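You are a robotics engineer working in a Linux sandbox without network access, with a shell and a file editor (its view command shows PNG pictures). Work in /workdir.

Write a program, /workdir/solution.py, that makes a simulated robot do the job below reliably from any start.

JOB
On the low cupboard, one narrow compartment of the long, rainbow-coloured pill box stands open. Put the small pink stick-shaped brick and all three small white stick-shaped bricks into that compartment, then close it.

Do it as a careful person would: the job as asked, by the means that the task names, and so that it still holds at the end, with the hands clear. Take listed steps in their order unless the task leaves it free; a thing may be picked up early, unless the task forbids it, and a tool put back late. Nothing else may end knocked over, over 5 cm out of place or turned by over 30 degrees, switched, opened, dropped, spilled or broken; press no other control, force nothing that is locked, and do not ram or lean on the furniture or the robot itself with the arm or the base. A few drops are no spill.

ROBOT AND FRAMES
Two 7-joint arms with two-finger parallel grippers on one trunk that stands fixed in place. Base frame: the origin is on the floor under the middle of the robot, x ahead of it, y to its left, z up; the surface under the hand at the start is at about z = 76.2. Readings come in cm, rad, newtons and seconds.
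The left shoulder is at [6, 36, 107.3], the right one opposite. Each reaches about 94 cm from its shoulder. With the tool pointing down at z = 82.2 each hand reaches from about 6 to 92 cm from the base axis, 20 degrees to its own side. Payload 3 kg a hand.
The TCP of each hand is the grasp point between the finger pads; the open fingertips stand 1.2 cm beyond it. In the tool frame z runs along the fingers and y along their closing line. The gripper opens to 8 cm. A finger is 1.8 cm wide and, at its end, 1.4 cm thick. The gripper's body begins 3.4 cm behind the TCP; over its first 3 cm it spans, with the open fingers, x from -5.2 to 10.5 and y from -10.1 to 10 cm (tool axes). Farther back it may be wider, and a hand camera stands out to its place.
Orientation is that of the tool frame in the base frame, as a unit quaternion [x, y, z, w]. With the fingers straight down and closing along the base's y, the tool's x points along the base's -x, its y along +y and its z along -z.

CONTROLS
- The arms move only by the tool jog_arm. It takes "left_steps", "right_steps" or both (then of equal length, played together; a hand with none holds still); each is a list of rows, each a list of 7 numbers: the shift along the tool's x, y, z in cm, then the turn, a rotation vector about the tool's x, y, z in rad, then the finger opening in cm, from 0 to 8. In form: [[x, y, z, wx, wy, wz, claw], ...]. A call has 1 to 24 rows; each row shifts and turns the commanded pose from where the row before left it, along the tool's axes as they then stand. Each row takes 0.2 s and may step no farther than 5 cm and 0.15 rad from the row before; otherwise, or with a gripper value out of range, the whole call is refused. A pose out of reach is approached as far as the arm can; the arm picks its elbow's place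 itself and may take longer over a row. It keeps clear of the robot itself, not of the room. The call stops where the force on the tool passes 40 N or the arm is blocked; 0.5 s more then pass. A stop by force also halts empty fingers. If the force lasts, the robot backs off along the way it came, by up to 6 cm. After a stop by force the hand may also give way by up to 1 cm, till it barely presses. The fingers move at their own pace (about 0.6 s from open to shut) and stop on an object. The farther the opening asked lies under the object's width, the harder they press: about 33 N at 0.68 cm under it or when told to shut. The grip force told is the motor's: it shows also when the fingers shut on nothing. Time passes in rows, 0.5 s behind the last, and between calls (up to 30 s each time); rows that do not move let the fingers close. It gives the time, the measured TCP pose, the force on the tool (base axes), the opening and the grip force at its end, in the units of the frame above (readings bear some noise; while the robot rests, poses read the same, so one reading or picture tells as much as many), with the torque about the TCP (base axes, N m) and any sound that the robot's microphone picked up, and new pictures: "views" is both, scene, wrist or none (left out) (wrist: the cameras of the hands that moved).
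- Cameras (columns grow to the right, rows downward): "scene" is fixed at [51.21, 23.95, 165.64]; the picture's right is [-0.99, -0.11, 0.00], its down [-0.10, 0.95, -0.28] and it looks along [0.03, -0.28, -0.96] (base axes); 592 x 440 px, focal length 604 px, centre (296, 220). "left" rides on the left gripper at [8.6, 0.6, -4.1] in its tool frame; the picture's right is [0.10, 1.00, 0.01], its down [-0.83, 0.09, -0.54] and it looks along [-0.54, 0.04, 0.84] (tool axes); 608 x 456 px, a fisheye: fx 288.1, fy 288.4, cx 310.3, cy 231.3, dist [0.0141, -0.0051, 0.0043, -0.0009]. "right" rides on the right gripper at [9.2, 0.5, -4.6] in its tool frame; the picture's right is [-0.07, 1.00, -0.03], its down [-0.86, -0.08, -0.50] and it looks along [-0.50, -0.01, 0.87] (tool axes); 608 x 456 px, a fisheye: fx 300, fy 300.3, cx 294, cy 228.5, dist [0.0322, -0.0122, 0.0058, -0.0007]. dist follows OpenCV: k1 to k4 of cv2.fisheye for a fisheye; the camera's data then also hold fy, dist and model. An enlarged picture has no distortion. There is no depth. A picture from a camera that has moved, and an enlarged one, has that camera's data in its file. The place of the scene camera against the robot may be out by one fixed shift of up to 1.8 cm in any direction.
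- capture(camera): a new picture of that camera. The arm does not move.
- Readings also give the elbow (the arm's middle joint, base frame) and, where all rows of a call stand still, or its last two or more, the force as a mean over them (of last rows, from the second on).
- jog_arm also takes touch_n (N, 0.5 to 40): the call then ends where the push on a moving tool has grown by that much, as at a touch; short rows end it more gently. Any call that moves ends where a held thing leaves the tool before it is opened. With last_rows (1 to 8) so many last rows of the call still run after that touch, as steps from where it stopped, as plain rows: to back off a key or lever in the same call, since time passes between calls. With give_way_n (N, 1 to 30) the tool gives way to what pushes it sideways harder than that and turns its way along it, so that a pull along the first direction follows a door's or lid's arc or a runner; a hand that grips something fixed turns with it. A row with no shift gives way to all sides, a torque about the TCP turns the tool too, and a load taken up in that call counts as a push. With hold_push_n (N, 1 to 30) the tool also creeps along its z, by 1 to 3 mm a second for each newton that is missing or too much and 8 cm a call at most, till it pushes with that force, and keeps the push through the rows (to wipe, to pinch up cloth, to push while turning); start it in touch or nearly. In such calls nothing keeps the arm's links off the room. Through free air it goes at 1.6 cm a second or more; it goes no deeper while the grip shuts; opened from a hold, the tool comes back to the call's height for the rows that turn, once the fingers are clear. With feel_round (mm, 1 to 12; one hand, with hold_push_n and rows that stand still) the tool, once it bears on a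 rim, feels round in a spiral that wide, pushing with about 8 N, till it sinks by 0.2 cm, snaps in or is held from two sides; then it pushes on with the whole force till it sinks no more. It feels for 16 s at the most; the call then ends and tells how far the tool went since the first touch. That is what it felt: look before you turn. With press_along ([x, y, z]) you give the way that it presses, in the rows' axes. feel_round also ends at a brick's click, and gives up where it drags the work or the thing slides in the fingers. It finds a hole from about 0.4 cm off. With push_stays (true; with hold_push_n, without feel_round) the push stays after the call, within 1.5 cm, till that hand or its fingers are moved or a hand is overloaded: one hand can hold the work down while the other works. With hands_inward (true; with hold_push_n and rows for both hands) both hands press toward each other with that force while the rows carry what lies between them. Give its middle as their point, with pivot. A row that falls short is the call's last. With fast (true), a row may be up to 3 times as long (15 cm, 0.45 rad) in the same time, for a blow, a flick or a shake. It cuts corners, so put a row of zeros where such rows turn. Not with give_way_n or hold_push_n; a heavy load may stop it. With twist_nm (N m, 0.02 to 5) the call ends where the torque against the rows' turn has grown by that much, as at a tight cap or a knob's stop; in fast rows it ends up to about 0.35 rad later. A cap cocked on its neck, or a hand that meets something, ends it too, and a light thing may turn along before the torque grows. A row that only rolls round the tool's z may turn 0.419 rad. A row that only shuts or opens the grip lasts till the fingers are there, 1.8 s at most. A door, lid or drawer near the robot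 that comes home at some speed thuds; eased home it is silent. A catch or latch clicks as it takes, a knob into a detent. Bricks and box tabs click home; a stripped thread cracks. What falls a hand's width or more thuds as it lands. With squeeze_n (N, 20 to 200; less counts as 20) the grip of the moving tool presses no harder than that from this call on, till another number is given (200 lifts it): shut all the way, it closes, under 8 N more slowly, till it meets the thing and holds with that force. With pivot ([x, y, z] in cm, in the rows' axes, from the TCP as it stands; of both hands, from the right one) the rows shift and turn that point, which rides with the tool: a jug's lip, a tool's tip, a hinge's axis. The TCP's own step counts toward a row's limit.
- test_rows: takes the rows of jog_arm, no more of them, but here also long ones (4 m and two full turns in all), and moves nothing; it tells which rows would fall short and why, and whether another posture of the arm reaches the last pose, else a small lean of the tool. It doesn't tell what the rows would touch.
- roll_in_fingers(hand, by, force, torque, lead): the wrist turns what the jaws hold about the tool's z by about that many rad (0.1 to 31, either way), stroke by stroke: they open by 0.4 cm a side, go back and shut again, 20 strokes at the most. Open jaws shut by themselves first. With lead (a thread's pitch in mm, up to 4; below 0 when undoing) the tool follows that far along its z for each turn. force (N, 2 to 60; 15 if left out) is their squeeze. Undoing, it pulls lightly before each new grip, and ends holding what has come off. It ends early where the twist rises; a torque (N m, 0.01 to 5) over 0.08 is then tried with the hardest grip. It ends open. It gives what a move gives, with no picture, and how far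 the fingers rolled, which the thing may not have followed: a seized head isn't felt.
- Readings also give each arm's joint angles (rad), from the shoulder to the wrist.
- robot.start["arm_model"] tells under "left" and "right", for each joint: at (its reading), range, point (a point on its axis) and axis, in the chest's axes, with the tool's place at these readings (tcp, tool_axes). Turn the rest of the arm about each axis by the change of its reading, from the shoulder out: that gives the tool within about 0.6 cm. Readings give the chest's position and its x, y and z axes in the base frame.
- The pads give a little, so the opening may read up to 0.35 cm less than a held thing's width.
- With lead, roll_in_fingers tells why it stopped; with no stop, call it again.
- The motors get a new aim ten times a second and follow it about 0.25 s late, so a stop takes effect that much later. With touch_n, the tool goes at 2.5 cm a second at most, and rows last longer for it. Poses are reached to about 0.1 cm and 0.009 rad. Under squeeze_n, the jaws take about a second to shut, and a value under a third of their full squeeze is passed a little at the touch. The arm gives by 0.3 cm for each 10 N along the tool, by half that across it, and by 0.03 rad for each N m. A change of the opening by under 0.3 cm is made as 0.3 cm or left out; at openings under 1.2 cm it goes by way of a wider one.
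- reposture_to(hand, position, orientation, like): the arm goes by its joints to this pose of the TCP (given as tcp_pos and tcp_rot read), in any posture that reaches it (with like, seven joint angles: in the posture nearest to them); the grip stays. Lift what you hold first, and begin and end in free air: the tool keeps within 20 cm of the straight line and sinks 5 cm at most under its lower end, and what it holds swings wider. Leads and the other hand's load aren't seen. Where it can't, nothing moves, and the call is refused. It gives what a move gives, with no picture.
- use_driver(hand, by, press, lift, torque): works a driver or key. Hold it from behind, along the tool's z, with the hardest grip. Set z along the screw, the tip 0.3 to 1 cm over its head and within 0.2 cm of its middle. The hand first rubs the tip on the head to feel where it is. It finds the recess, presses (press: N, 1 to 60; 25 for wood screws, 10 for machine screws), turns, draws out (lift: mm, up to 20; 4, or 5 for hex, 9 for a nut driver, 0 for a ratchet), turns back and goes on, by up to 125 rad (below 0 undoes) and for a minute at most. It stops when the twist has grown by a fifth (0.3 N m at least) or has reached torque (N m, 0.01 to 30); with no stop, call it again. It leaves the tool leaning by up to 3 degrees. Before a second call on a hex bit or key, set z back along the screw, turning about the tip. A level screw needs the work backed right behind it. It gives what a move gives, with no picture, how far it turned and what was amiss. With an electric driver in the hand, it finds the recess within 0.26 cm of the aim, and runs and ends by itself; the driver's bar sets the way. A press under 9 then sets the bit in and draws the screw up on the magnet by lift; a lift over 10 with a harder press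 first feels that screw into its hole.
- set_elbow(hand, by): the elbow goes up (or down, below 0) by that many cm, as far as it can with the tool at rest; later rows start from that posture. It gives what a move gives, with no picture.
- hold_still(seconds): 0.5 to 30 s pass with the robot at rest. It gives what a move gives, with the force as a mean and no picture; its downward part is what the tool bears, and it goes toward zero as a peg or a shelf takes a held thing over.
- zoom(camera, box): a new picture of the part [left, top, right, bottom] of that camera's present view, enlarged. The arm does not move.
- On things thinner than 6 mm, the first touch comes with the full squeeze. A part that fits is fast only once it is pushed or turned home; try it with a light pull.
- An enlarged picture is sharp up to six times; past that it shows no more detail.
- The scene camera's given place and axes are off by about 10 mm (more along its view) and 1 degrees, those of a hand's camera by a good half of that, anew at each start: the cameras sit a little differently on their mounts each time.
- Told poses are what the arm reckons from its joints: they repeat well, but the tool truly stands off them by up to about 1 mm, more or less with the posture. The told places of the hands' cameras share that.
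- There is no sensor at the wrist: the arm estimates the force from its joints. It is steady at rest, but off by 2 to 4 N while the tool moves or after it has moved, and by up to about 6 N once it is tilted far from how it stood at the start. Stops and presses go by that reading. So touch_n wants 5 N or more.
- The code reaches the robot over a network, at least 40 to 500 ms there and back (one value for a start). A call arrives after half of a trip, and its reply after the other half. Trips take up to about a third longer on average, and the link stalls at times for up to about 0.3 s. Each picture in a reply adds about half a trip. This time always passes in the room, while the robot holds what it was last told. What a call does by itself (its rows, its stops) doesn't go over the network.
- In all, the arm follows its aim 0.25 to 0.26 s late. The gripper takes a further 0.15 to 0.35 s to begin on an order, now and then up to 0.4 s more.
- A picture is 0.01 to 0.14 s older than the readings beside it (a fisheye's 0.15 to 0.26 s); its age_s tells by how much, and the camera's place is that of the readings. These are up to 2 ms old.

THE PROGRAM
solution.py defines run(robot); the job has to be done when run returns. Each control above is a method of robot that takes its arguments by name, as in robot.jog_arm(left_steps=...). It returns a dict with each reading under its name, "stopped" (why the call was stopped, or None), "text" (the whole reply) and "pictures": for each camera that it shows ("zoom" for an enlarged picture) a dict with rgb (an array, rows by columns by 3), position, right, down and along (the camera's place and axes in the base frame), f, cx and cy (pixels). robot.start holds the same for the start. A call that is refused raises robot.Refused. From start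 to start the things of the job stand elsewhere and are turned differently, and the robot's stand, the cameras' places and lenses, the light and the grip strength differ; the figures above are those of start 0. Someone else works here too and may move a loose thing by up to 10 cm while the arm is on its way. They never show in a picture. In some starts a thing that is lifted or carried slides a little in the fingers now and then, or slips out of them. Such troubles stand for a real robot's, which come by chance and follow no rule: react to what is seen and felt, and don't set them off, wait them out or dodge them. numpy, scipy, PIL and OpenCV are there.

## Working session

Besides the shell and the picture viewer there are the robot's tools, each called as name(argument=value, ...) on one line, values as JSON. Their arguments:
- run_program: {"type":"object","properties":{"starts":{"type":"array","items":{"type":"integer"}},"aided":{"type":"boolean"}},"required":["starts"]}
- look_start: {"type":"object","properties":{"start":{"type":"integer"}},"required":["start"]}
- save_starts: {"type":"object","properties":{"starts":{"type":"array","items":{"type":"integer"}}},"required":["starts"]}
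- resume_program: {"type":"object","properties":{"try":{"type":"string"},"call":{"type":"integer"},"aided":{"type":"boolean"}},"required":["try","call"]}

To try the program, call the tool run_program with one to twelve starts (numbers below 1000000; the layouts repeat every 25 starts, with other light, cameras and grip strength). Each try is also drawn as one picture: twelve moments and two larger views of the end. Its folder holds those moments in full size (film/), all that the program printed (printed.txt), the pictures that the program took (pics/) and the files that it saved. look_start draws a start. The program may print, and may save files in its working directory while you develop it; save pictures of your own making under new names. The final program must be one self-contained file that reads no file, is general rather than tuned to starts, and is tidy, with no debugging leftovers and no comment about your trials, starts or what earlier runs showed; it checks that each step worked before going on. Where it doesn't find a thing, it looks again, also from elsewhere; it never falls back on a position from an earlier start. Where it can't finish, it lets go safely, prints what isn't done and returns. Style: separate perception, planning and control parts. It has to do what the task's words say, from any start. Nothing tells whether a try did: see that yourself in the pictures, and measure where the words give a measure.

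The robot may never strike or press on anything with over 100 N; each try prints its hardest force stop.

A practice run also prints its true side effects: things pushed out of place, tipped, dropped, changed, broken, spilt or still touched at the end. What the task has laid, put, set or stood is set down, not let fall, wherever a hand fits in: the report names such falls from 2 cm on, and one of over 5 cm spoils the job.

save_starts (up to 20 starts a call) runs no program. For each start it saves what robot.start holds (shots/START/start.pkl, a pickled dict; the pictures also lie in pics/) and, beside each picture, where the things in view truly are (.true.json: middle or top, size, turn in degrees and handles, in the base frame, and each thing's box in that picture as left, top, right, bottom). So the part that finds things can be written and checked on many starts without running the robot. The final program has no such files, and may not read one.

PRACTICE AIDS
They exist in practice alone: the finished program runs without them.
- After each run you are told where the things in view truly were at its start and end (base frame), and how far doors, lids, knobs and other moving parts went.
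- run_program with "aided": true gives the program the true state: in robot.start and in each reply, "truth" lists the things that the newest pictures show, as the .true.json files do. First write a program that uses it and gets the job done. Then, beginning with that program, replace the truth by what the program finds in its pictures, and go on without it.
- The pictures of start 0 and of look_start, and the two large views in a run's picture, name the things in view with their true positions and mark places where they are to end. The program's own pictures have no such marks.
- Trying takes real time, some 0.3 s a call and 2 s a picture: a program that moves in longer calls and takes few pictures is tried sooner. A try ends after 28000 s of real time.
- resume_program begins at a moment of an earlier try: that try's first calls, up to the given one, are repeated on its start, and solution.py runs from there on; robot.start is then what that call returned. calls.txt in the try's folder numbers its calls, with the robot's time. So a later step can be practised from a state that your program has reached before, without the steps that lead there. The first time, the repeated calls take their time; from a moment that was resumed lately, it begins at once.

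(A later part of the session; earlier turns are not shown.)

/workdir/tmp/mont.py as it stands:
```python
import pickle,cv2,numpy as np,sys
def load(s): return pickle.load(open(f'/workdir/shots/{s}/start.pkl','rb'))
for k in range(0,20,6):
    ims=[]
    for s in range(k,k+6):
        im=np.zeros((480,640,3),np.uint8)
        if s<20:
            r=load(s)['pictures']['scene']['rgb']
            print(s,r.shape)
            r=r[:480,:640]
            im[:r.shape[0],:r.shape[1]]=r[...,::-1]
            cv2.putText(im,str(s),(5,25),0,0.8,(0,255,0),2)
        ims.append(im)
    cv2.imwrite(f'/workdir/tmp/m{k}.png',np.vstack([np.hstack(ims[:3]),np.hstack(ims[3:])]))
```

```bash
cd /workdir && cat src/20_arm.py src/21_scene.py src/22_plan.py
```

```text
# ======================================================================================
# Planning: the arm's shape and motion
# ======================================================================================

def balls(xs, ys, zs, radius):
    return lattice(xs, ys, zs, [radius])


HAND_BALLS = np.concatenate([
    balls([-0.6, 0.6], np.linspace(-9.0, 9.0, 13), [-4.6], 1.3),     # gripper body, lower edge
    balls([0], np.linspace(-7.6, 7.6, 7), [-7.8], 3.0),              # gripper body
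    balls([-3.7], [-0.9, 0.9], [-6.0, -8.0], 1.9),                   # housing on its back
    balls([9.4], [0], [-5.3], 2.5),                                  # camera
    balls([6.0], [0], [-8.0], 1.6),                                  # camera bracket
    balls([0], [-6.5, 6.5], [-12.0], 3.2),                           # handle and cable
    balls([0], [0], [-12.5, -16.0, -20.0, -24.5], 4.9)])             # last two links


def finger_balls(gap):
    half = gap / 2
    return np.concatenate([balls([-0.25, 0.25], [-half - 0.72, half + 0.72], [0.5], 0.78),
                           balls([0], [-half - 1.2, half + 1.2], [-0.9], 1.0),
                           balls([0], [-half - 1.8, half + 1.8], [-2.4], 1.1)])


def turns_about(axis, angles):
    skew = np.cross(np.eye(3), axis)
    angles = angles[:, None, None]
    return np.eye(3) + np.sin(angles) * skew + (1 - np.cos(angles)) * skew @ skew


class ArmModel:
    """Kinematics of one arm, for many postures at once."""

    LIMIT_MARGIN, LEAST_BEND = 0.31, 0.7

    def __init__(self, model, chest, chest_axes):
        chest_axes = np.array(chest_axes)
        self.rest, self.limits = np.array(model["at"]), np.array(model["range"])
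        self.points = chest + np.array(model["point"]) @ chest_axes
        self.axes = np.array(model["axis"]) @ chest_axes
        self.axes /= np.linalg.norm(self.axes, axis=1, keepdims=True)
        self.tcp = chest + np.array(model["tcp"]) @ chest_axes
        self.tool_axes = (np.array(model["tool_axes"]) @ chest_axes).T

    def forward(self, joints):
        """The TCP, the tool's axes, and a point on and the direction of each joint's axis."""
        turn, shift = np.tile(np.eye(3), (len(joints), 1, 1)), np.zeros((len(joints), 3))
        points, axes = [], []
        for point, axis, angles in zip(self.points, self.axes, (joints - self.rest).T):
            points.append(turn @ point + shift)
            axes.append(turn @ axis)
            turn = turn @ turns_about(axis, angles)
            shift = points[-1] - turn @ point
        return turn @ self.tcp + shift, turn @ self.tool_axes, np.stack(points, 1), np.stack(axes, 1)

    def follow(self, joints, paths):
        """The postures that the least joint motion gives along paths of (x, y, z, yaw, lean).

        Also tells for each pose whether the arm reaches it with something to spare.
        """
        joints = np.tile(joints, (len(paths), 1))
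        postures, reached = [], []
        for poses in np.moveaxis(paths, 1, 0):
            wanted = tool_axes(poses[:, 3], poses[:, 4])
            for _ in range(3):
                tcp, tool, points, axes = self.forward(joints)
                twist = np.cross(tool, wanted, axis=1).sum(axis=2) / 2
                error = np.concatenate([(poses[:, :3] - tcp) / 100, twist], axis=1)
                jacobian = np.concatenate([np.cross(axes, tcp[:, None] - points) / 100, axes], axis=2)
                damped = jacobian.transpose(0, 2, 1) @ jacobian + 1e-4 * np.eye(6)
                step = (jacobian @ np.linalg.solve(damped, error[..., None]))[..., 0]
                joints = joints + step / np.maximum(np.abs(step).max(axis=1, keepdims=True) / 0.5, 1)
            spare = np.minimum(joints - self.limits[:, 0], self.limits[:, 1] - joints).min(axis=1)
            postures.append(joints)
            reached.append((np.abs(error).max(axis=1) < 0.003) & (spare > self.LIMIT_MARGIN)
                           & (joints[:, 3] > self.LEAST_BEND))
        return np.stack(postures, 1), np.stack(reached, 1)

    def shape(self, joints, gap):
        """Centres and radii of balls that cover the fingers, the hand, the wrist and the forearm."""
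        tcp, tool, points, axes = self.forward(joints)
        on_tool = np.concatenate([finger_balls(gap), HAND_BALLS])
        elbow, wrist, flange = points[:, 3], points[:, 4], points[:, 6]
        back = axes[:, 4] * np.sign(np.sum(axes[:, 4] * (elbow - wrist), axis=1, keepdims=True))
        aside = axes[:, 5] * np.sign(self.axes[5, 1])
        on_arm = [((wrist + flange) / 2, 5.0), (wrist, 5.3), (wrist + 4 * aside, 5.3),
                  (wrist + 8.3 * aside, 5.3), (wrist + 8 * aside + 6 * back, 4.5),
                  (wrist + 6 * aside + 12 * back, 4.5), (wrist + 3 * aside + 18 * back, 5.5),
                  (wrist + 24 * back, 6.2), (wrist + 31 * back, 6.2), (elbow, 9.0)]
        centres = np.concatenate([tcp[:, None] + on_tool[:, :3] @ tool.transpose(0, 2, 1),
                                  np.stack([centre for centre, _ in on_arm], 1)], axis=1)
        return centres, np.concatenate([on_tool[:, 3], [radius for _, radius in on_arm]])


# ======================================================================================
# Planning: the room for the arm
# ======================================================================================

def block_distance(local, low, high):
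    """Signed distance of points from an axis-parallel block."""
    beyond = np.maximum(low - local, local - high)
    return np.linalg.norm(np.maximum(beyond, 0), axis=-1) + np.minimum(beyond.max(axis=-1), 0)


def lid_axes(angle):
    """Across the lid, from its hinge to its tab, and out of its upper face; in the box's frame."""
    cos, sin = np.cos(angle), np.sin(angle)
    return np.array([[1.0, 0.0, 0.0], [0.0, -cos, sin], [0.0, sin, cos]])


@dataclass
class Scene:
    """What is known of the things on the cupboard."""
    top: Frame
    box: Frame
    compartment: int
    jar: np.ndarray = None
    lid_angle: float = LID_WIDE_OPEN
    bricks: list = field(default_factory=list)
    grid: Grid = None
    room: np.ndarray = None     # on the grid: distance to the nearest thing that is not bare wood

    @property
    def height(self):
        return self.top.origin[2]

    @property
    def opening(self):
        """The box's frame, moved to the middle of the open compartment."""
        return replace(self.box, origin=self.box.to_base([lid_x(self.compartment), 0, 0]))

    def box_corners(self):
        return self.box.to_base(lattice([-9.3, 9.3], [-2.2, 2.2], [0, LID_TOP]))

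    def edge_distance(self, points):
        return (np.array(TOP_SIZE) / 2 - np.abs(self.top.to_local(points)[..., :2])).min(axis=-1)

    def box_distance(self, points):
        return block_distance(self.box.to_local(points), [-9.25, -2.4, -9], [9.25, 2.15, LID_TOP])

    def lid_distance(self, points):
        local = (self.opening.to_local(points) - HINGE) @ lid_axes(self.lid_angle).T
        return block_distance(local, [-1.25, 0, -0.15], [1.25, LID_LENGTH, 0.15])

    def tall_distance(self, points):
        """Distance from the wall and from the jar."""
        distance = TOP_SIZE[0] / 2 + WALL_GAP - self.top.to_local(points)[..., 0]
        if self.jar is not None:
            offset = points - self.jar
            local = np.stack([np.hypot(offset[..., 0], offset[..., 1]), offset[..., 2]], axis=-1)
            distance = np.minimum(distance, block_distance(local, -99, [JAR_RADIUS + 0.4, JAR_HEIGHT]))
        return distance

    def floor_room(self, points, but=None):
        """Level distance to the nearest thing that lies on the cupboard, but for one brick."""
        points = at_height(points, self.height)
        room = np.minimum(read(self.room, self.grid.cells(points)), self.box_distance(points))
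        for brick in self.bricks:
            if brick is not but:
                local = brick.frame.to_local(points)[..., :2]
                room = np.minimum(room, block_distance(local, [-1.4, -0.35], [1.4, 0.35]))
        return room

    def clearance(self, centres, radii, at_work):
        """The least gap between an arm's balls and the things, for each posture.

        Fingers at work may go down among the low things; otherwise they have to stay above them.
        """
        fingers = np.arange(len(radii)) < len(finger_balls(0))
        above_low_things = centres[..., 2] - self.height - np.where(fingers, LID_TOP - 1, LID_TOP)
        distance = np.where(fingers & at_work, np.inf, above_low_things)
        distance = np.minimum(distance, self.lid_distance(centres) + 0.4)
        return (np.minimum(distance, self.tall_distance(centres)) - radii).min(axis=-1)


# ======================================================================================
# Planning: paths, grips, and where to let go
# ======================================================================================

def path_length(steps):
    """How far the outer parts of the hand travel in steps of (x, y, z, yaw, lean)."""
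    return np.linalg.norm(steps * [1, 1, 1, 12, 16], axis=-1)


def spaced(waypoints, count):
    """Evenly spaced poses along waypoints, the first one left out."""
    along = np.concatenate([[0], np.cumsum(path_length(np.diff(waypoints, axis=0)) + 1e-9)])
    wanted = np.linspace(0, along[-1], count + 1)[1:]
    return np.stack([np.interp(wanted, along, column) for column in np.transpose(waypoints)], axis=1)


def tip_depth(lean):
    """How far the lowest point of the rounded fingertips lies under the TCP."""
    return ((FINGERTIP - TIP_ROUNDING) * np.cos(lean)
            + (FINGER_HALF_WIDTH - TIP_ROUNDING) * abs(np.sin(lean)) + TIP_ROUNDING)


def pinch_pose(point, yaw, lean):
    """The pose whose fingertips reach down to a point with the lowest part of their pads."""
    pad = tool_axes(yaw, lean) @ [-0.55 * np.clip(lean / 0.4, -1, 1), 0, FINGERTIP - 0.2]
    return Pose(at_height(point - pad, point[2] + tip_depth(lean)), yaw, lean)


def windings(yaw, period=np.pi):
    """The equivalents of a heading that a wrist may be able to turn to."""
    return np.arange(wrap(yaw - period / 2 + 1.6, period) + period / 2 - 1.6, 2 * np.pi + 1.6, period)


@dataclass(frozen=True)
class Grip:
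    hand: str
    pose: Pose              # with the fingertips down on what the brick lies on
    gap: float
    by_ends: bool
    direct: bool            # whether the brick can go into the box without another grip


class Planner:
    """Chooses poses and paths; it reads the scene and the arms' state and moves nothing."""

    LEANS = np.radians([0, 8, -8, 16, -16, 24, -24, 32, 40, 48])
    HOVER = 3.7             # height of the fingertips while they look at a brick or carry it
    LEAST_CLEARANCE, GOOD_CLEARANCE = 0.6, 2.0

    def __init__(self, arms):
        self.arms = arms
        self.scene = None

    def clearance(self, hand, joints, gap, at_work=False, with_other=False):
        centres, radii = self.arms.models[hand].shape(joints, gap)
        least = self.scene.clearance(centres, radii, at_work)
        if with_other:
            other = other_hand(hand)
            others, sizes = self.arms.models[other].shape(self.arms.joints(other)[None], FULL_GAP)
            mine, theirs = radii > 2, sizes > 2
            for centre, size in zip(others[0, theirs], sizes[theirs]):
                gaps = np.linalg.norm(centres[:, mine] - centre, axis=2) - radii[mine] - size - 4
                least = np.minimum(least, gaps.min(axis=1))
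        return least

    def effort(self, hand, poses, gap, at_work=True):
        """What it costs a hand to take up each of some poses; infinite where it cannot."""
        goals = np.array([pose.values for pose in poses])
        start = self.arms.aim[hand].values
        ahead = np.tile([50, 18 if hand == "left" else -18, self.scene.height + 20, np.pi, 0], (len(goals), 1))
        shares = np.linspace(0, 1, 7)[1:, None]
        paths = np.concatenate([start + (ahead - start)[:, None] * shares,
                                ahead[:, None] + (goals - ahead)[:, None] * shares,
                                goals[:, None], goals[:, None]], axis=1)
        postures, reached = self.arms.models[hand].follow(self.arms.joints(hand), paths)
        joints = postures[:, -1]
        clearance = self.clearance(hand, joints, gap, at_work)
        cost = (2.0 * np.maximum(self.GOOD_CLEARANCE - clearance, 0) ** 2
                + 5.0 * np.maximum(1.1 - joints[:, 3], 0) + 0.01 * path_length(goals - start))
        return np.where(reached[:, -1] & (clearance > self.LEAST_CLEARANCE), cost, np.inf)

    def route(self, hand, goal, gap, keep_low=False):
        """Waypoints from the hand's pose to the goal that keep the arm clear, or None."""
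        start, end = self.arms.aim[hand].values, goal.values
        fallback = (self.LEAST_CLEARANCE - 0.3, None)
        for routes in self._routes(start, end, keep_low):
            routes = sorted(routes, key=lambda way: path_length(np.diff(way, axis=0)).sum())
            for first in range(0, len(routes), 60):
                batch = routes[first:first + 60]
                count = int(path_length(np.diff(batch[-1], axis=0)).sum() / 1.3) + 3
                paths = np.array([[start, *spaced(way, count)] for way in batch])
                postures, reached = self.arms.models[hand].follow(self.arms.joints(hand), paths)
                sound = reached[:, -1] & (np.diff(reached.astype(int), axis=1) >= 0).all(axis=1)
                for index in np.flatnonzero(sound):
                    clearance = self.clearance(hand, postures[index], gap, with_other=True)
                    from_ends = np.minimum(path_length(paths[index] - start) / 8 + clearance[0],
                                           path_length(paths[index] - end) / 8 + clearance[-1])
                    needed = np.minimum(from_ends - 0.15, 1.6)
                    way = [Pose.of(values) for values in batch[index][1:]]
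                    if (clearance >= needed).all():
                        return way
                    fallback = max(fallback, (clearance[clearance < needed].min(), way), key=lambda f: f[0])
        return fallback[1]

    def _routes(self, start, end, keep_low):
        """Groups of waypoint lists to try, the most wanted group first."""
        def at(values, height):
            return np.array([*values[:2], height, *values[3:]])

        def over(height, vias=((),)):
            return [np.array([start, at(start, height), *(at(v, height) for v in via), at(end, height), end])
                    for via in vias]

        def detours():
            span = np.arange(-18, 19, 4.5)
            for offset in lattice(span, span, [0], [0], [0]):
                middle = (start + end) / 2 + offset
                if not keep_low or self.scene.edge_distance(middle[:3]) > 2:
                    yield (middle,)
                    yield np.concatenate([middle[:3], start[3:]]), np.concatenate([middle[:3], end[3:]])

        low = max(start[2], end[2])
        over_lid, over_jar = (max(low, self.scene.height + rise) for rise in (10.0, JAR_HEIGHT + 4.5))
        if keep_low:
            yield over(low)
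            yield over(low, detours())
        else:
            yield [np.array([start, end])] if path_length(end - start) < 8 else over(over_lid)
            yield [np.array([start, end])]
        for height in (over_lid, over_jar):
            yield over(height)
            yield over(height, detours())

    def _drop_poses(self, lean, across=0.0):
        point = self.scene.opening.to_base([across, 0, LID_TOP])
        return [pinch_pose(point, yaw, lean) for yaw in windings(self.scene.box.yaw + np.pi / 2)]

    def _drop_effort(self, hand, poses):
        behind_lid = [np.sin(pose.yaw - self.scene.box.yaw) > 0 for pose in poses]
        both = self.effort(hand, poses + [self.before_box(pose) for pose in poses], RELEASE_GAP)
        return both.reshape(2, -1).max(axis=0) + 1.5 * np.array(behind_lid)

    def before_box(self, drop):
        """Where the hand stops to look, over the front of the compartment."""
        return drop.moved(turned(self.scene.box.yaw) @ [0, -2.0, self.HOVER - LID_TOP])

    def drops(self, hand, lean, across):
        """Poses that hold a brick over the compartment, the best first."""
        poses = self._drop_poses(lean, across)
        return ranked(poses, self._drop_effort(hand, poses))

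    def _drop_costs(self, hand):
        """For each lean, the least cost of bringing a brick that is held so over the compartment."""
        poses = [pose for lean in self.LEANS for pose in self._drop_poses(lean)]
        return self._drop_effort(hand, poses).reshape(len(self.LEANS), -1).min(axis=1)

    def _finger_cost(self, poses, gap, brick):
        """The cost of how close open fingertips come to the things that lie beside a brick."""
        tips = lattice([-0.85, 0, 0.85], np.outer([-1, 1], gap / 2 + np.array([0, 0.7, 1.45])).ravel(), [1.2, -0.6])
        room = self.scene.floor_room(np.array([pose.to_base(tips) for pose in poses]), brick).min(axis=1)
        return 7.0 * np.maximum(0.9 - room, 0) ** 2

    def grips(self, brick, hands=HANDS):
        """Ways to take a brick, the best first."""
        grips, costs = [], []
        for hand in hands:
            drop_costs = dict(zip(self.LEANS, self._drop_costs(hand)))
            for by_ends, skews in ((False, [0]), (False, [-12, 12]), (False, [-25, 25]), (True, [0])):
                skew = np.radians(skews[-1])
                gap = BRICK_LENGTH + 0.9 if by_ends else BRICK_WIDTH / np.cos(skew) + 1.8 * np.tan(skew) + 0.9
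                poses = [pinch_pose(brick.frame.origin, yaw, lean) for lean in self.LEANS for angle in skews
                         for yaw in windings(brick.frame.yaw + np.radians(angle + 90 * by_ends))]
                efforts = self.effort(hand, poses, gap) + self._finger_cost(poses, gap, brick)
                for pose, effort in zip(poses, efforts):
                    onward = np.inf if by_ends else drop_costs[pose.lean] + 3 * abs(pose.lean)
                    relayed = 5.0 + min(min(drop_costs.values()), 4.0)
                    grips.append(Grip(hand, pose, gap, by_ends, onward < relayed))
                    costs.append(effort + min(onward, relayed) + 3 * abs(pose.lean) + 4 * skew
                                 + 1.0 * (hand != self.arms.busy))
        return ranked(grips, costs)

    def relays(self, grip):
        """Poses to set a held brick down at so that it can be taken afresh, the best first."""
        scene = self.scene
        spots = scene.top.to_base(lattice(np.arange(-16, 17, 2.0), np.arange(-40, 41, 2.0), [0]))
        room = np.minimum(scene.floor_room(spots), scene.edge_distance(spots))
        awkward = (0.05 * np.linalg.norm(spots - grip.pose.position, axis=1)
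                   + 0.03 * np.linalg.norm(spots - scene.box.origin, axis=1) + np.maximum(5.5 - room, 0)
                   + 0.3 * np.maximum(14 - scene.tall_distance(spots), 0))
        chosen = [index for index in np.argsort(awkward) if room[index] > 3.5][:80]
        layings = [(index, yaw) for index in chosen for yaw in windings(0.0, np.pi / 6)]
        retake = np.full(len(layings), np.inf)
        for hand in HANDS:
            drop_costs = self._drop_costs(hand) + 6 * np.abs(self.LEANS)
            lean = self.LEANS[drop_costs.argmin()]
            for turn in (-np.pi / 2, np.pi / 2) if grip.by_ends else (0.0,):
                poses = [pinch_pose(spots[index], yaw + turn, lean) for index, yaw in layings]
                cost = self.effort(hand, poses, 2.0) + drop_costs.min() + 1.0 * (hand != grip.hand)
                retake = np.minimum(retake, cost)
        poses = [pinch_pose(spots[index], yaw, grip.pose.lean) for index, yaw in layings]
        return ranked(poses, self.effort(grip.hand, poses, grip.gap) + retake + awkward[[i for i, _ in layings]])

    def lid_strokes(self, hand):
        """Lists of poses that swing the lid down with shut fingers, the best first."""
        strokes = [self._lid_stroke(yaw, lean) for lean in self.LEANS[:8]
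                   for yaw in windings(self.scene.box.yaw + np.pi / 2)]
        scene, self.scene = self.scene, replace(self.scene, lid_angle=0.0)
        efforts = self.effort(hand, [pose for stroke in strokes for pose in stroke], 0.0)
        self.scene = scene
        costs = efforts.reshape(len(strokes), -1).max(axis=1) + [4 * abs(s[0].lean) for s in strokes]
        return list(zip(ranked(strokes, costs), np.sort(costs)))

    def _lid_stroke(self, yaw, lean):
        """The fingers' front edge follows the lid round its hinge, so that it hardly rubs on it."""
        opening, axes = self.scene.opening, tool_axes(yaw, lean)
        facing = -np.sign(np.sin(yaw - opening.yaw))
        edge = axes @ [facing * FINGER_HALF_WIDTH, 0, FINGERTIP]
        upright = np.pi / 2 + facing * lean
        overlap = 1.1
        stroke = []
        for angle in np.linspace(self.scene.lid_angle, np.radians(14), 14):
            along = lid_axes(angle)
            point = HINGE + LID_LENGTH * along[1] + 0.17 * along[2] - overlap * lid_axes(min(angle, upright))[1]
            stroke.append(Pose(opening.to_base(point) - edge, yaw, lean))
        lowest = opening.to_base([0, 0, LID_TOP])[2] + tip_depth(lean) + 0.6
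        stroke = [pose.moved(UP * max(lowest - pose.position[2], 0)) for pose in stroke]
        behind = stroke[0].moved(turned(opening.yaw) @ [0, 1.0, 0])
        return [behind.moved(-3.5 * axes[:, 2]), behind, *stroke]

    def viewpoints(self, hand, target, distance, yaws, slants=(0.5, 0.25)):
        """Poses from which a hand's camera looks at a target past its fingers, with their costs."""
        poses = []
        for yaw, slant, lean in itertools.product(yaws, slants, (0.0, 0.3)):
            eye = target + distance * (np.sin(slant) * heading(yaw) + np.cos(slant) * UP)
            poses.append(Pose(eye - tool_axes(yaw, lean) @ [8.8, 0, -4.4], yaw, lean))
        return poses, self.effort(hand, poses, FULL_GAP, at_work=False)

    def parking(self, hand):
        """Poses to the hand's own side where it is out of the other's way, the best first."""
        side = 1 if hand == "left" else -1
        poses = [Pose(np.array([x, side * y, self.scene.height + 32]), np.pi + side * turn)
                 for x, y, turn in ((30, 58, 0.7), (24, 60, 0.9), (30, 50, 0.6), (16, 62, 1.1))]
        return ranked(poses, self.effort(hand, poses, FULL_GAP, at_work=False) + np.arange(len(poses)))


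def ranked(options, costs):
    return [options[index] for index in np.argsort(costs) if np.isfinite(costs[index])]


def other_hand(hand):
    return HANDS[1 - HANDS.index(hand)]
```

```bash
cd /workdir && cat src/30_arms.py dev/lib.py dev/mont.py; cat solution.py | head -80
```

```text
# ======================================================================================
# Control: arms and cameras
# ======================================================================================

class Setback(Exception):
    """A step did not work; the job looks again and goes on from what it then sees."""


class Arms:
    """Moves the hands through poses and keeps their latest readings."""

    ROW_SHIFT, ROW_TURN, MOST_ROWS = 4.0, 0.14, 24

    def __init__(self, robot):
        self.robot = robot
        self.readings = start = robot.start
        self.models = {hand: ArmModel(start["arm_model"][hand], np.array(start["chest position"]),
                                      start["chest axes"]) for hand in HANDS}
        self.aim = {hand: Pose(np.zeros(3), np.pi) for hand in HANDS}
        self.aim_axes, self.claw, self.busy = {}, {}, None
        for hand in HANDS:
            self._aim_at_reading(hand)
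            self.claw[hand] = float(np.clip(self.gap(hand), 0, FULL_GAP))

    def joints(self, hand):
        return np.array(self.readings[f"{hand}_joint angles"])

    def gap(self, hand):
        return self.readings[f"{hand}_finger_gap"]

    def position(self, hand):
        return np.array(self.readings[f"{hand}_tcp_pos"], float)

    def axes(self, hand):
        return Rotation.from_quat(self.readings[f"{hand}_tcp_rot"]).as_matrix()

    def to_base(self, hand, points):
        return self.position(hand) + np.asarray(points, float) @ self.axes(hand).T

    def _aim_at_reading(self, hand):
        axes, yaw = self.axes(hand), self.aim[hand].yaw
        yaw += wrap(np.arctan2(axes[0, 1], -axes[1, 1]) - yaw)
        self.aim[hand], self.aim_axes[hand] = Pose(self.position(hand), yaw, np.arcsin(axes[2, 0])), axes

    def _play(self, hand, poses, **options):
        """One call with a row for each pose. Tells whether the hand got to the last one."""
        rows, position, axes = [], self.aim[hand].position, self.aim_axes[hand]
        for pose in poses:
            rows.append([*((pose.position - position) @ axes).tolist(),
                         *rotation_vector(axes.T @ pose.axes).tolist(), self.claw[hand]])
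            position, axes = pose.position, pose.axes
        self.readings = self.robot.jog_arm(**{f"{hand}_steps": rows}, **options)
        self.aim[hand], self.aim_axes[hand] = poses[-1], axes
        shift = np.linalg.norm(self.position(hand) - position)
        turn = np.linalg.norm(rotation_vector(axes.T @ self.axes(hand)))
        stopped = bool(self.readings["stopped"])
        if turn > 0.02:
            self._aim_at_reading(hand)
        elif stopped or shift > 0.2:
            self.aim[hand] = replace(poses[-1], position=self.position(hand))
        return not stopped and shift < 0.6 and turn < 0.05

    def move(self, hand, waypoints, pace=1.0, claw=None, **options):
        """Goes through the waypoints in straight lines; pace is the share of full speed."""
        if claw is not None:
            self.claw[hand] = float(claw)
        poses, last = [], self.aim[hand].values
        for waypoint in waypoints:
            step = waypoint.values - last
            rows = max(np.linalg.norm(step[:3]) / self.ROW_SHIFT, np.linalg.norm(step[3:]) / self.ROW_TURN)
            rows = int(np.ceil(rows / pace - 1e-6))
            poses += [Pose.of(last + step * (row + 1) / rows) for row in range(rows)]
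            last = waypoint.values
        poses = poses or [waypoints[-1]]
        for first in range(0, len(poses), self.MOST_ROWS):
            if not self._play(hand, poses[first:first + self.MOST_ROWS], **options):
                raise Setback(f"the {hand} hand stopped short: {self.readings['stopped'] or 'out of reach'}")

    def touch_down(self, hand, depth, force=6.0):
        """Sinks slowly till the fingers touch. Gives the height of their tips there, or None."""
        rows = min(int(np.ceil(depth / 0.09)), self.MOST_ROWS)
        start = self.aim[hand]
        self._play(hand, [start.moved(-UP * depth * (row + 1) / rows) for row in range(rows)], touch_n=force)
        if not self.readings["stopped"]:
            return None
        self.aim[hand] = replace(self.aim[hand], position=at_height(start.position, self.position(hand)[2]))
        return self.position(hand)[2] - tip_depth(start.lean)

    def set_claw(self, hand, opening):
        self.claw[hand] = float(opening)
        self._play(hand, [self.aim[hand]], squeeze_n=SQUEEZE)
        return self.gap(hand)

    def raise_elbow(self, hand):
        """Brings the elbow back up if it has wandered to one side."""
        _, _, points, _ = self.models[hand].forward(self.joints(hand)[None])
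        shoulder, elbow, wrist = points[0, [0, 3, 4]]
        aside = np.cross(UP, wrist - shoulder)
        if abs((elbow - shoulder) @ aside) > 12 * np.linalg.norm(aside):
            self.readings = self.robot.set_elbow(hand=hand, by=20)


class Cameras:
    """Takes pictures and gives them as views, with the hand cameras' true mounting."""

    def __init__(self, robot, arms):
        self.robot, self.arms = robot, arms
        self.first = {name: View(picture) for name, picture in robot.start["pictures"].items()}
        self.corrections = {hand: np.zeros(6) for hand in HANDS}
        self.mounts = {hand: ((self.first[hand].position - arms.position(hand)) @ arms.axes(hand),
                              self.first[hand].axes @ arms.axes(hand)) for hand in HANDS}

    def _mounted(self, name, view):
        """Corrects a hand camera's view and masks the fingers in it."""
        if name in HANDS:
            view, half = remounted(view, self.corrections[name]), self.arms.gap(name) / 2
            view.usable = np.ones_like(view.usable)
            pad = lattice([-1, 1], [half - 0.1, half + 1.6], [-0.7, 1.3])
            link = [*lattice([-1.1, 1.1], [half + 0.6, half + 1.7], [-0.5]),
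                    *lattice([-1.2, 1.2], [half, half + 3], [-3.4])]
            for part, side in itertools.product((pad, link), (-1, 1)):
                view.hide(self.arms.to_base(name, np.multiply(part, [1, side, 1])))
        return view

    def outlook(self, name):
        """The camera as it stands now, to tell what a picture would cover; its pixels are stale."""
        view = copy.copy(self.first[name])
        if name in HANDS:
            position, axes = self.mounts[name]
            view.position, view.axes = self.arms.to_base(name, position), axes @ self.arms.axes(name).T
        return self._mounted(name, view)

    def wide(self, name):
        return self._mounted(name, View(self.robot.capture(camera=name)["pictures"][name]))

    def close_up(self, name, points):
        """An enlarged picture that takes in the points as far as the camera sees them."""
        outlook = self.outlook(name)
        pixels = outlook.project(points)
        pixels = pixels[np.abs(pixels).max(axis=1) < 2000]
        if not len(pixels):
            raise Setback(f"the {name} camera faces away from what it should look at")
        pixels = np.clip(pixels, 0, outlook.size)
        low, high = pixels.min(axis=0), pixels.max(axis=0)
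        size = np.maximum(high - low, 70)
        low = np.clip((low + high - size) / 2, 0, outlook.size - size)
        reply = self.robot.zoom(camera=name, box=[int(value) for value in (*low, *(low + size))])
        return self._mounted(name, View(reply["pictures"]["zoom"]))

    def calibrate(self, hand):
        """Measures a hand camera's mounting on the wide open fingers. Tells how well they fit."""
        self.corrections[hand] = np.zeros(6)
        views = [self.close_up(hand, self.arms.to_base(hand, lattice([0], [2.6 * side, 6.4 * side], [-2.0, 2.8])))
                 for side in (-1, 1)]
        edges = [self.arms.to_base(hand, pad_edges(side, FULL_GAP)) for side in (-1, 1)]
        self.corrections[hand], quality = fit_mounting(views, edges)
        return quality


import glob,pickle,json,sys,time,os
PADGEO=(-0.56,0.99,0.937,0.862)
for _f in sorted(glob.glob('/workdir/src/[0-8]*.py')): exec(compile(open(_f).read(),_f,'exec'))
np.set_printoptions(precision=2,suppress=True,linewidth=160)
class Fr:
    def __init__(s,st,h): s.position=np.array(st[h+'_tcp_pos']); s.axes=Rotation.from_quat(st[h+'_tcp_rot']).as_matrix()
    def to_base(s,p): return s.position+np.asarray(p)@s.axes.T
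def start(s): return pickle.load(open(f'/workdir/shots/{s}/start.pkl','rb'))
def truth(s): return sum([json.load(open(f'/workdir/shots/{s}/pics/000_{c}.true.json'))['things'] for c in('scene','left','right')],[])
def fake_zoom(v,pts,n=608):
    l=(np.asarray(pts)-v.position)@v.axes.T; t=l[:,:2]/l[:,2:]; lo,hi=t.min(0),t.max(0); f=n/(hi-lo).max(); c=n/2-f*(lo+hi)/2
    u,w=np.meshgrid(np.arange(n),np.arange(n)); rays=np.dstack([(u-c[0]+.5)/f,(w-c[1]+.5)/f,u*0+1])@v.axes
    return View(dict(rgb=read(v.rgb,v.project(v.position+rays)),position=v.position,right=v.axes[0],down=v.axes[1],along=v.axes[2],f=f,cx=c[0],cy=c[1]))
def hide_fingers(v,P,gap=8):
    for s in(-1,1):
        v.hide(P.to_base(lattice([-1.1,1.1],[s*(gap/2-.2),s*(gap/2+1.7)],[-0.8,1.4])))
        v.hide(P.to_base(np.r_[lattice([-1.2,1.2],[s*(gap/2+.5),s*(gap/2+1.8)],[-0.4]),lattice([-1.2,1.2],[s*(gap/2+.5),s*(gap/2+3)],[-3.4])]))
import sys,cv2,numpy as np,glob,pickle,os
# usage: mont.py out cols size files...
out,cols,S=sys.argv[1],int(sys.argv[2]),int(sys.argv[3])
ims=[]
for f in sys.argv[4:]:
    im=pickle.load(open(f,'rb'))['rgb'][...,::-1].copy() if f.endswith('pkl') else cv2.imread(f)
    k=S/max(im.shape[:2]); im=cv2.resize(im,None,fx=k,fy=k,interpolation=cv2.INTER_AREA if k<1 else cv2.INTER_CUBIC)
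    cv2.putText(im,os.path.basename(f)[:-4],(3,14),0,0.5,(0,255,0),1); ims.append(im)
rows=[]
for i in range(0,len(ims),cols):
    r=ims[i:i+cols]; H=max(x.shape[0] for x in r); o=np.zeros((H,S*cols,3),np.uint8)
    for j,x in enumerate(r): o[:x.shape[0],j*S:j*S+x.shape[1]]=x[:,:S]
    rows.append(o)
cv2.imwrite(out,np.vstack(rows))
import numpy as np, cv2, pickle, time, os
from scipy.spatial.transform import Rotation as Rot
def down(yaw, tilt=0.0):
    # tool x along heading yaw, z down; tilt about tool y
    c,s=np.cos(yaw),np.sin(yaw)
    R=np.array([[c,s,0],[s,-c,0],[0,0,-1.0]])
    return R@Rot.from_rotvec([0,tilt,0]).as_matrix()
class X:
    def __init__(s,robot):
        s.r=robot; s.last=robot.start; s.claw={'left':8.0,'right':8.0}; s.n=0; s.truth=robot.start.get('truth')
    def pose(s,h):
        return np.array(s.last[h+'_tcp_pos']),Rot.from_quat(s.last[h+'_tcp_rot']).as_matrix()
    def upd(s,r):
        if 'left_tcp_pos' in r or 'right_tcp_pos' in r: s.last={**s.last,**r}
        if r.get('truth'): s.truth=r['truth']
        return r
    def rows(s,h,way,claw,step=4.0,turn=0.14):
        p,R=s.pose(h); rows=[]
        for p1,R1 in way:
            p1=np.array(p1,float)
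            w=Rot.from_matrix(R.T@R1).as_rotvec()
            n=max(1,int(np.ceil(max(np.linalg.norm(p1-p)/step,np.linalg.norm(w)/turn))))
            d=(p1-p)/n; dR=Rot.from_rotvec(w/n).as_matrix()
            for i in range(n):
                rows.append([*map(float,R.T@d),*map(float,w/n),claw]); R=R@dR
            p=p1
        return rows
    def go(s,h,p,R=None,claw=None,step=4.0,**k):
        return s.path(h,[(p,s.pose(h)[1] if R is None else R)],claw,step,**k)
    def path(s,h,way,claw=None,step=4.0,**k):
        if claw is not None: s.claw[h]=claw
        rows=s.rows(h,way,s.claw[h],step)
        for i in range(0,len(rows),24):
            r=s.upd(s.r.jog_arm(**{h+'_steps':rows[i:i+24]},**k))
            if r['stopped']: break
        q,Q=s.pose(h)
        print('go',h,np.round(way[-1][0],2),'err',np.round(q-way[-1][0],2),np.round(Rot.from_matrix(Q.T@way[-1][1]).as_rotvec(),3),'F',r[h+'_contact_force'],'gap',r[h+'_finger_gap'],'t',r['clock'],r['stopped'],r.get('sound'))
        return r
    def grip(s,h,claw,**k):
        s.claw[h]=claw
        r=s.upd(s.r.jog_arm(**{h+'_steps':[[0,0,0,0,0,0,claw]]},**k))
        print('grip',claw,r[h+'_finger_gap'],r[h+'_grip_force'],r['clock'],r['stopped']);return r
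    def keep(s,name,pic,cam):
        s.n+=1
        d=dict(pic); d['cam']=cam; d['truth']=s.truth
        d['state']={k:v for k,v in s.last.items() if k not in('pictures','truth','text')}
        pickle.dump(d,open(f'p{s.n:03d}_{name}.pkl','wb'))
        return pic
    def cap(s,cam,name):
        return s.keep(name,s.upd(s.r.capture(camera=cam))['pictures'][cam],cam)
    def zoom(s,cam,box,name):
        return s.keep(name,s.upd(s.r.zoom(camera=cam,box=[int(v) for v in box]))['pictures']['zoom'],cam)
def proj(c,P):
    d=(np.asarray(P,float)-c['position'])@np.array([c['right'],c['down'],c['along']]).T
    if c.get('model')=='fisheye':
        r=np.hypot(d[...,0],d[...,1]); th=np.arctan2(r,d[...,2]); k=c['dist']
        g=th*(1+k[0]*th**2+k[1]*th**4+k[2]*th**6+k[3]*th**8)/np.maximum(r,1e-9)
    else: g=1/d[...,2]
    return np.stack([c['cx']+c['f']*d[...,0]*g,c['cy']+c.get('fy',c['f'])*d[...,1]*g],-1)
def run(robot):
    import io,contextlib
    x=X(robot); sc=robot.start['pictures']['scene']
    log=[];J=[]
    extra=lambda r:[l for l in r['text'].split('\n') if not l.startswith(('left_','right_','chest','clock'))]
    with contextlib.redirect_stdout(open('moves.txt','w')):
      for h,sg in(('left',1),('right',-1)):
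        x.go(h,[38,sg*22,116],down(np.pi)); pic=x.cap(h,'lookout')
        p,R=x.pose(h)
        for s in(-1,1):
            u,v=proj(pic,p+R@[0,s*4.7,0.2]); x.zoom(h,[u-60,min(v,395)-60,u+60,min(v,395)+60],'finger')
      x.go('left',[28,52,112],down(np.pi+0.6))
      h='right'
      for a in (-115,-25,65,155):
        x.path(h,[([52,-8,100],down(np.pi+np.radians(a-30))),([52,-8,95],down(np.pi+np.radians(a)))]) if a>-100 else x.go(h,[52,-8,100],down(np.pi+np.radians(a)))
        p,R=x.pose(h); u,v=proj(sc,p+[0,0,8]); v=max(v,110); u=max(u,148)
        x.zoom('scene',[u-148,v-110,u+148,v+110],'hand')
      x.path(h,[([50,-8,105],down(np.pi+1)),([50,-8,105],down(np.pi))])
      r=robot.test_rows(right_steps=[[-20,0,0,0,0,0,8],[-20,0,0,0,0,0,8]]); log.append(str(r))
      r=robot.test_rows(right_steps=[[-5,0,0,0,0,0,8],[0,0,0,0,0,0.5,8]]); log.append(str(r))
      r=robot.test_rows(right_steps=[[0,0,0,0,0,-2,8],[0,0,0,0,0,-2,8]]); log.append(str(r))
```

```bash
cd /workdir && ls runs/002_start0 runs/005_start7 && python dev/mont.py tmp/a.png 3 600 start0/pics/000_scene.png start0/pics/000_left.png start0/pics/000_right.png runs/005_start7/p00[14]*.pkl runs/002_start0/p*overboxz*.pkl && cat shots/0/pics/000_scene.true.json | head -c 2500
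```

```text
runs/002_start0:
calls.txt
film
film.png
p001_sq.pkl
p002_half.pkl
p003_high.pkl
p004_highz.pkl
p005_hightilt.pkl
p006_highturn.pkl
p007_hover.pkl
p008_hoverz.pkl
p009_low.pkl
p010_grip.pkl
p011_gripscene.pkl
p012_lift.pkl
p013_liftz.pkl
p014_overbox.pkl
p015_overboxz.pkl
p016_atbox.pkl
p017_released.pkl
p018_lookin.pkl
pics
printed.txt
solution.py

runs/005_start7:
J.pkl
calls.txt
film
film.png
moves.txt
p001_lookout.pkl
p002_finger.pkl
p003_finger.pkl
p004_lookout.pkl
p005_finger.pkl
p006_finger.pkl
p007_hand.pkl
p008_hand.pkl
p009_hand.pkl
p010_hand.pkl
pics
printed.txt
solution.py
{"time_s": 0.0, "things": [{"name": "four-stud brick", "centre": [66.4, -11.5, 76.4], "size": [2.8, 0.7, 0.6], "yaw": -98.0, "tilt": 0, "foot_top_z": [76.1, 76.7], "box": [235, 146, 244, 164]}, {"name": "parts box", "top": [57.6, 9.8, 76.3], "size": [1.8, 3.2], "yaw": -70.0}, {"name": "four-stud brick", "centre": [42.7, 20.3, 76.4], "size": [2.8, 0.7, 0.6], "yaw": -117.0, "tilt": 0, "foot_top_z": [76.1, 76.7], "box": [369, 367, 383, 386]}, {"name": "four-stud brick", "centre": [75.5, 3.1, 76.4], "size": [2.8, 0.7, 0.6], "yaw": 163.0, "tilt": 0, "foot_top_z": [76.1, 76.7], "box": [158, 232, 177, 243]}, {"name": "four-stud brick", "centre": [47.7, 13.1, 76.4], "size": [2.8, 0.7, 0.6], "yaw": 96.0, "tilt": 0, "foot_top_z": [76.1, 76.7], "box": [342, 312, 347, 332]}, {"name": "flip", "centre": [60.8, 11.0, 80.2], "handles": [[61.9, 11.4, 82.1]], "moves": "turns", "axis": [-0.34, 0.94, 0.0], "pivot": [59.6, 10.5, 78.5], "now": 125.0, "shut_open": [0.0, 125.0], "box": [244, 286, 267, 303]}, {"name": "lid", "centre": [51.5, -16.9, 92.9], "size": [10.0, 10.0, 2.5], "yaw": -130.0, "tilt": 0, "foot_top_z": [91.6, 94.1], "box": [306, 44, 381, 116]}, {"name": "glass storage jar", "centre":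 [51.5, -16.9, 84.3], "size": [10.0, 10.0, 16.4], "yaw": -130.0, "tilt": 0, "foot_top_z": [76.1, 92.5], "box": [305, 87, 378, 161]}, {"name": "kitchen scale", "centre": [49.0, 42.0, 77.0], "size": [17.0, 22.0, 1.8], "yaw": -92.0, "tilt": 0, "foot_top_z": [76.1, 77.9]}, {"name": "kitchen scale tare button", "centre": [40.2, 36.7, 78.1], "handles": [[40.2, 36.7, 78.2]], "moves": "slides", "axis": [0.0, 0.0, -1.0], "now": -0.0, "shut_open": [0.0, 0.2]}, {"name": "square brick", "centre": [65.5, 40.0, 76.8], "size": [1.4, 1.4, 0.6], "yaw": 86.0, "tilt": 0, "foot_top_z": [76.5, 77.1]}, {"name": "wide brick", "centre": [66.0, 36.2, 76.8], "size": [2.8, 1.4, 0.6], "yaw": 109.0, "tilt": 0, "foot_top_z": [76.5, 77.1]}, {"name": "wide brick", "centre": [65.0, 43.8, 76.8], "size": [2.8, 1.4, 0.6], "yaw": 88.0, "tilt": 0, "foot_top_z": [76.5, 77.1]}, {"name": "flip", "centre": [54.8, 17.1, 78.6], "handles": [[52.8, 16.4, 78.4]], "moves": "turns", "axis": [-0.34, 0.94, 0.0], "pivot": [56.9, 17.9, 78.5], "now": -0.0, "shut_open": [0.0, 125.0], "box": [276, 332, 311, 356]}, {"name": "square brick", "centre": [67.8, 40.0, 76.8], "size": [1.4, 1.4, 0.6], "yaw": 84.0, "tilt": 0, "foot_top_z": [76.5, 77.1]}, {"name": "three-stud brick", "centre": [68.5, 36.5, 76.8], "size": [2.1, 0.7, 0.6], "yaw": 82.0
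```

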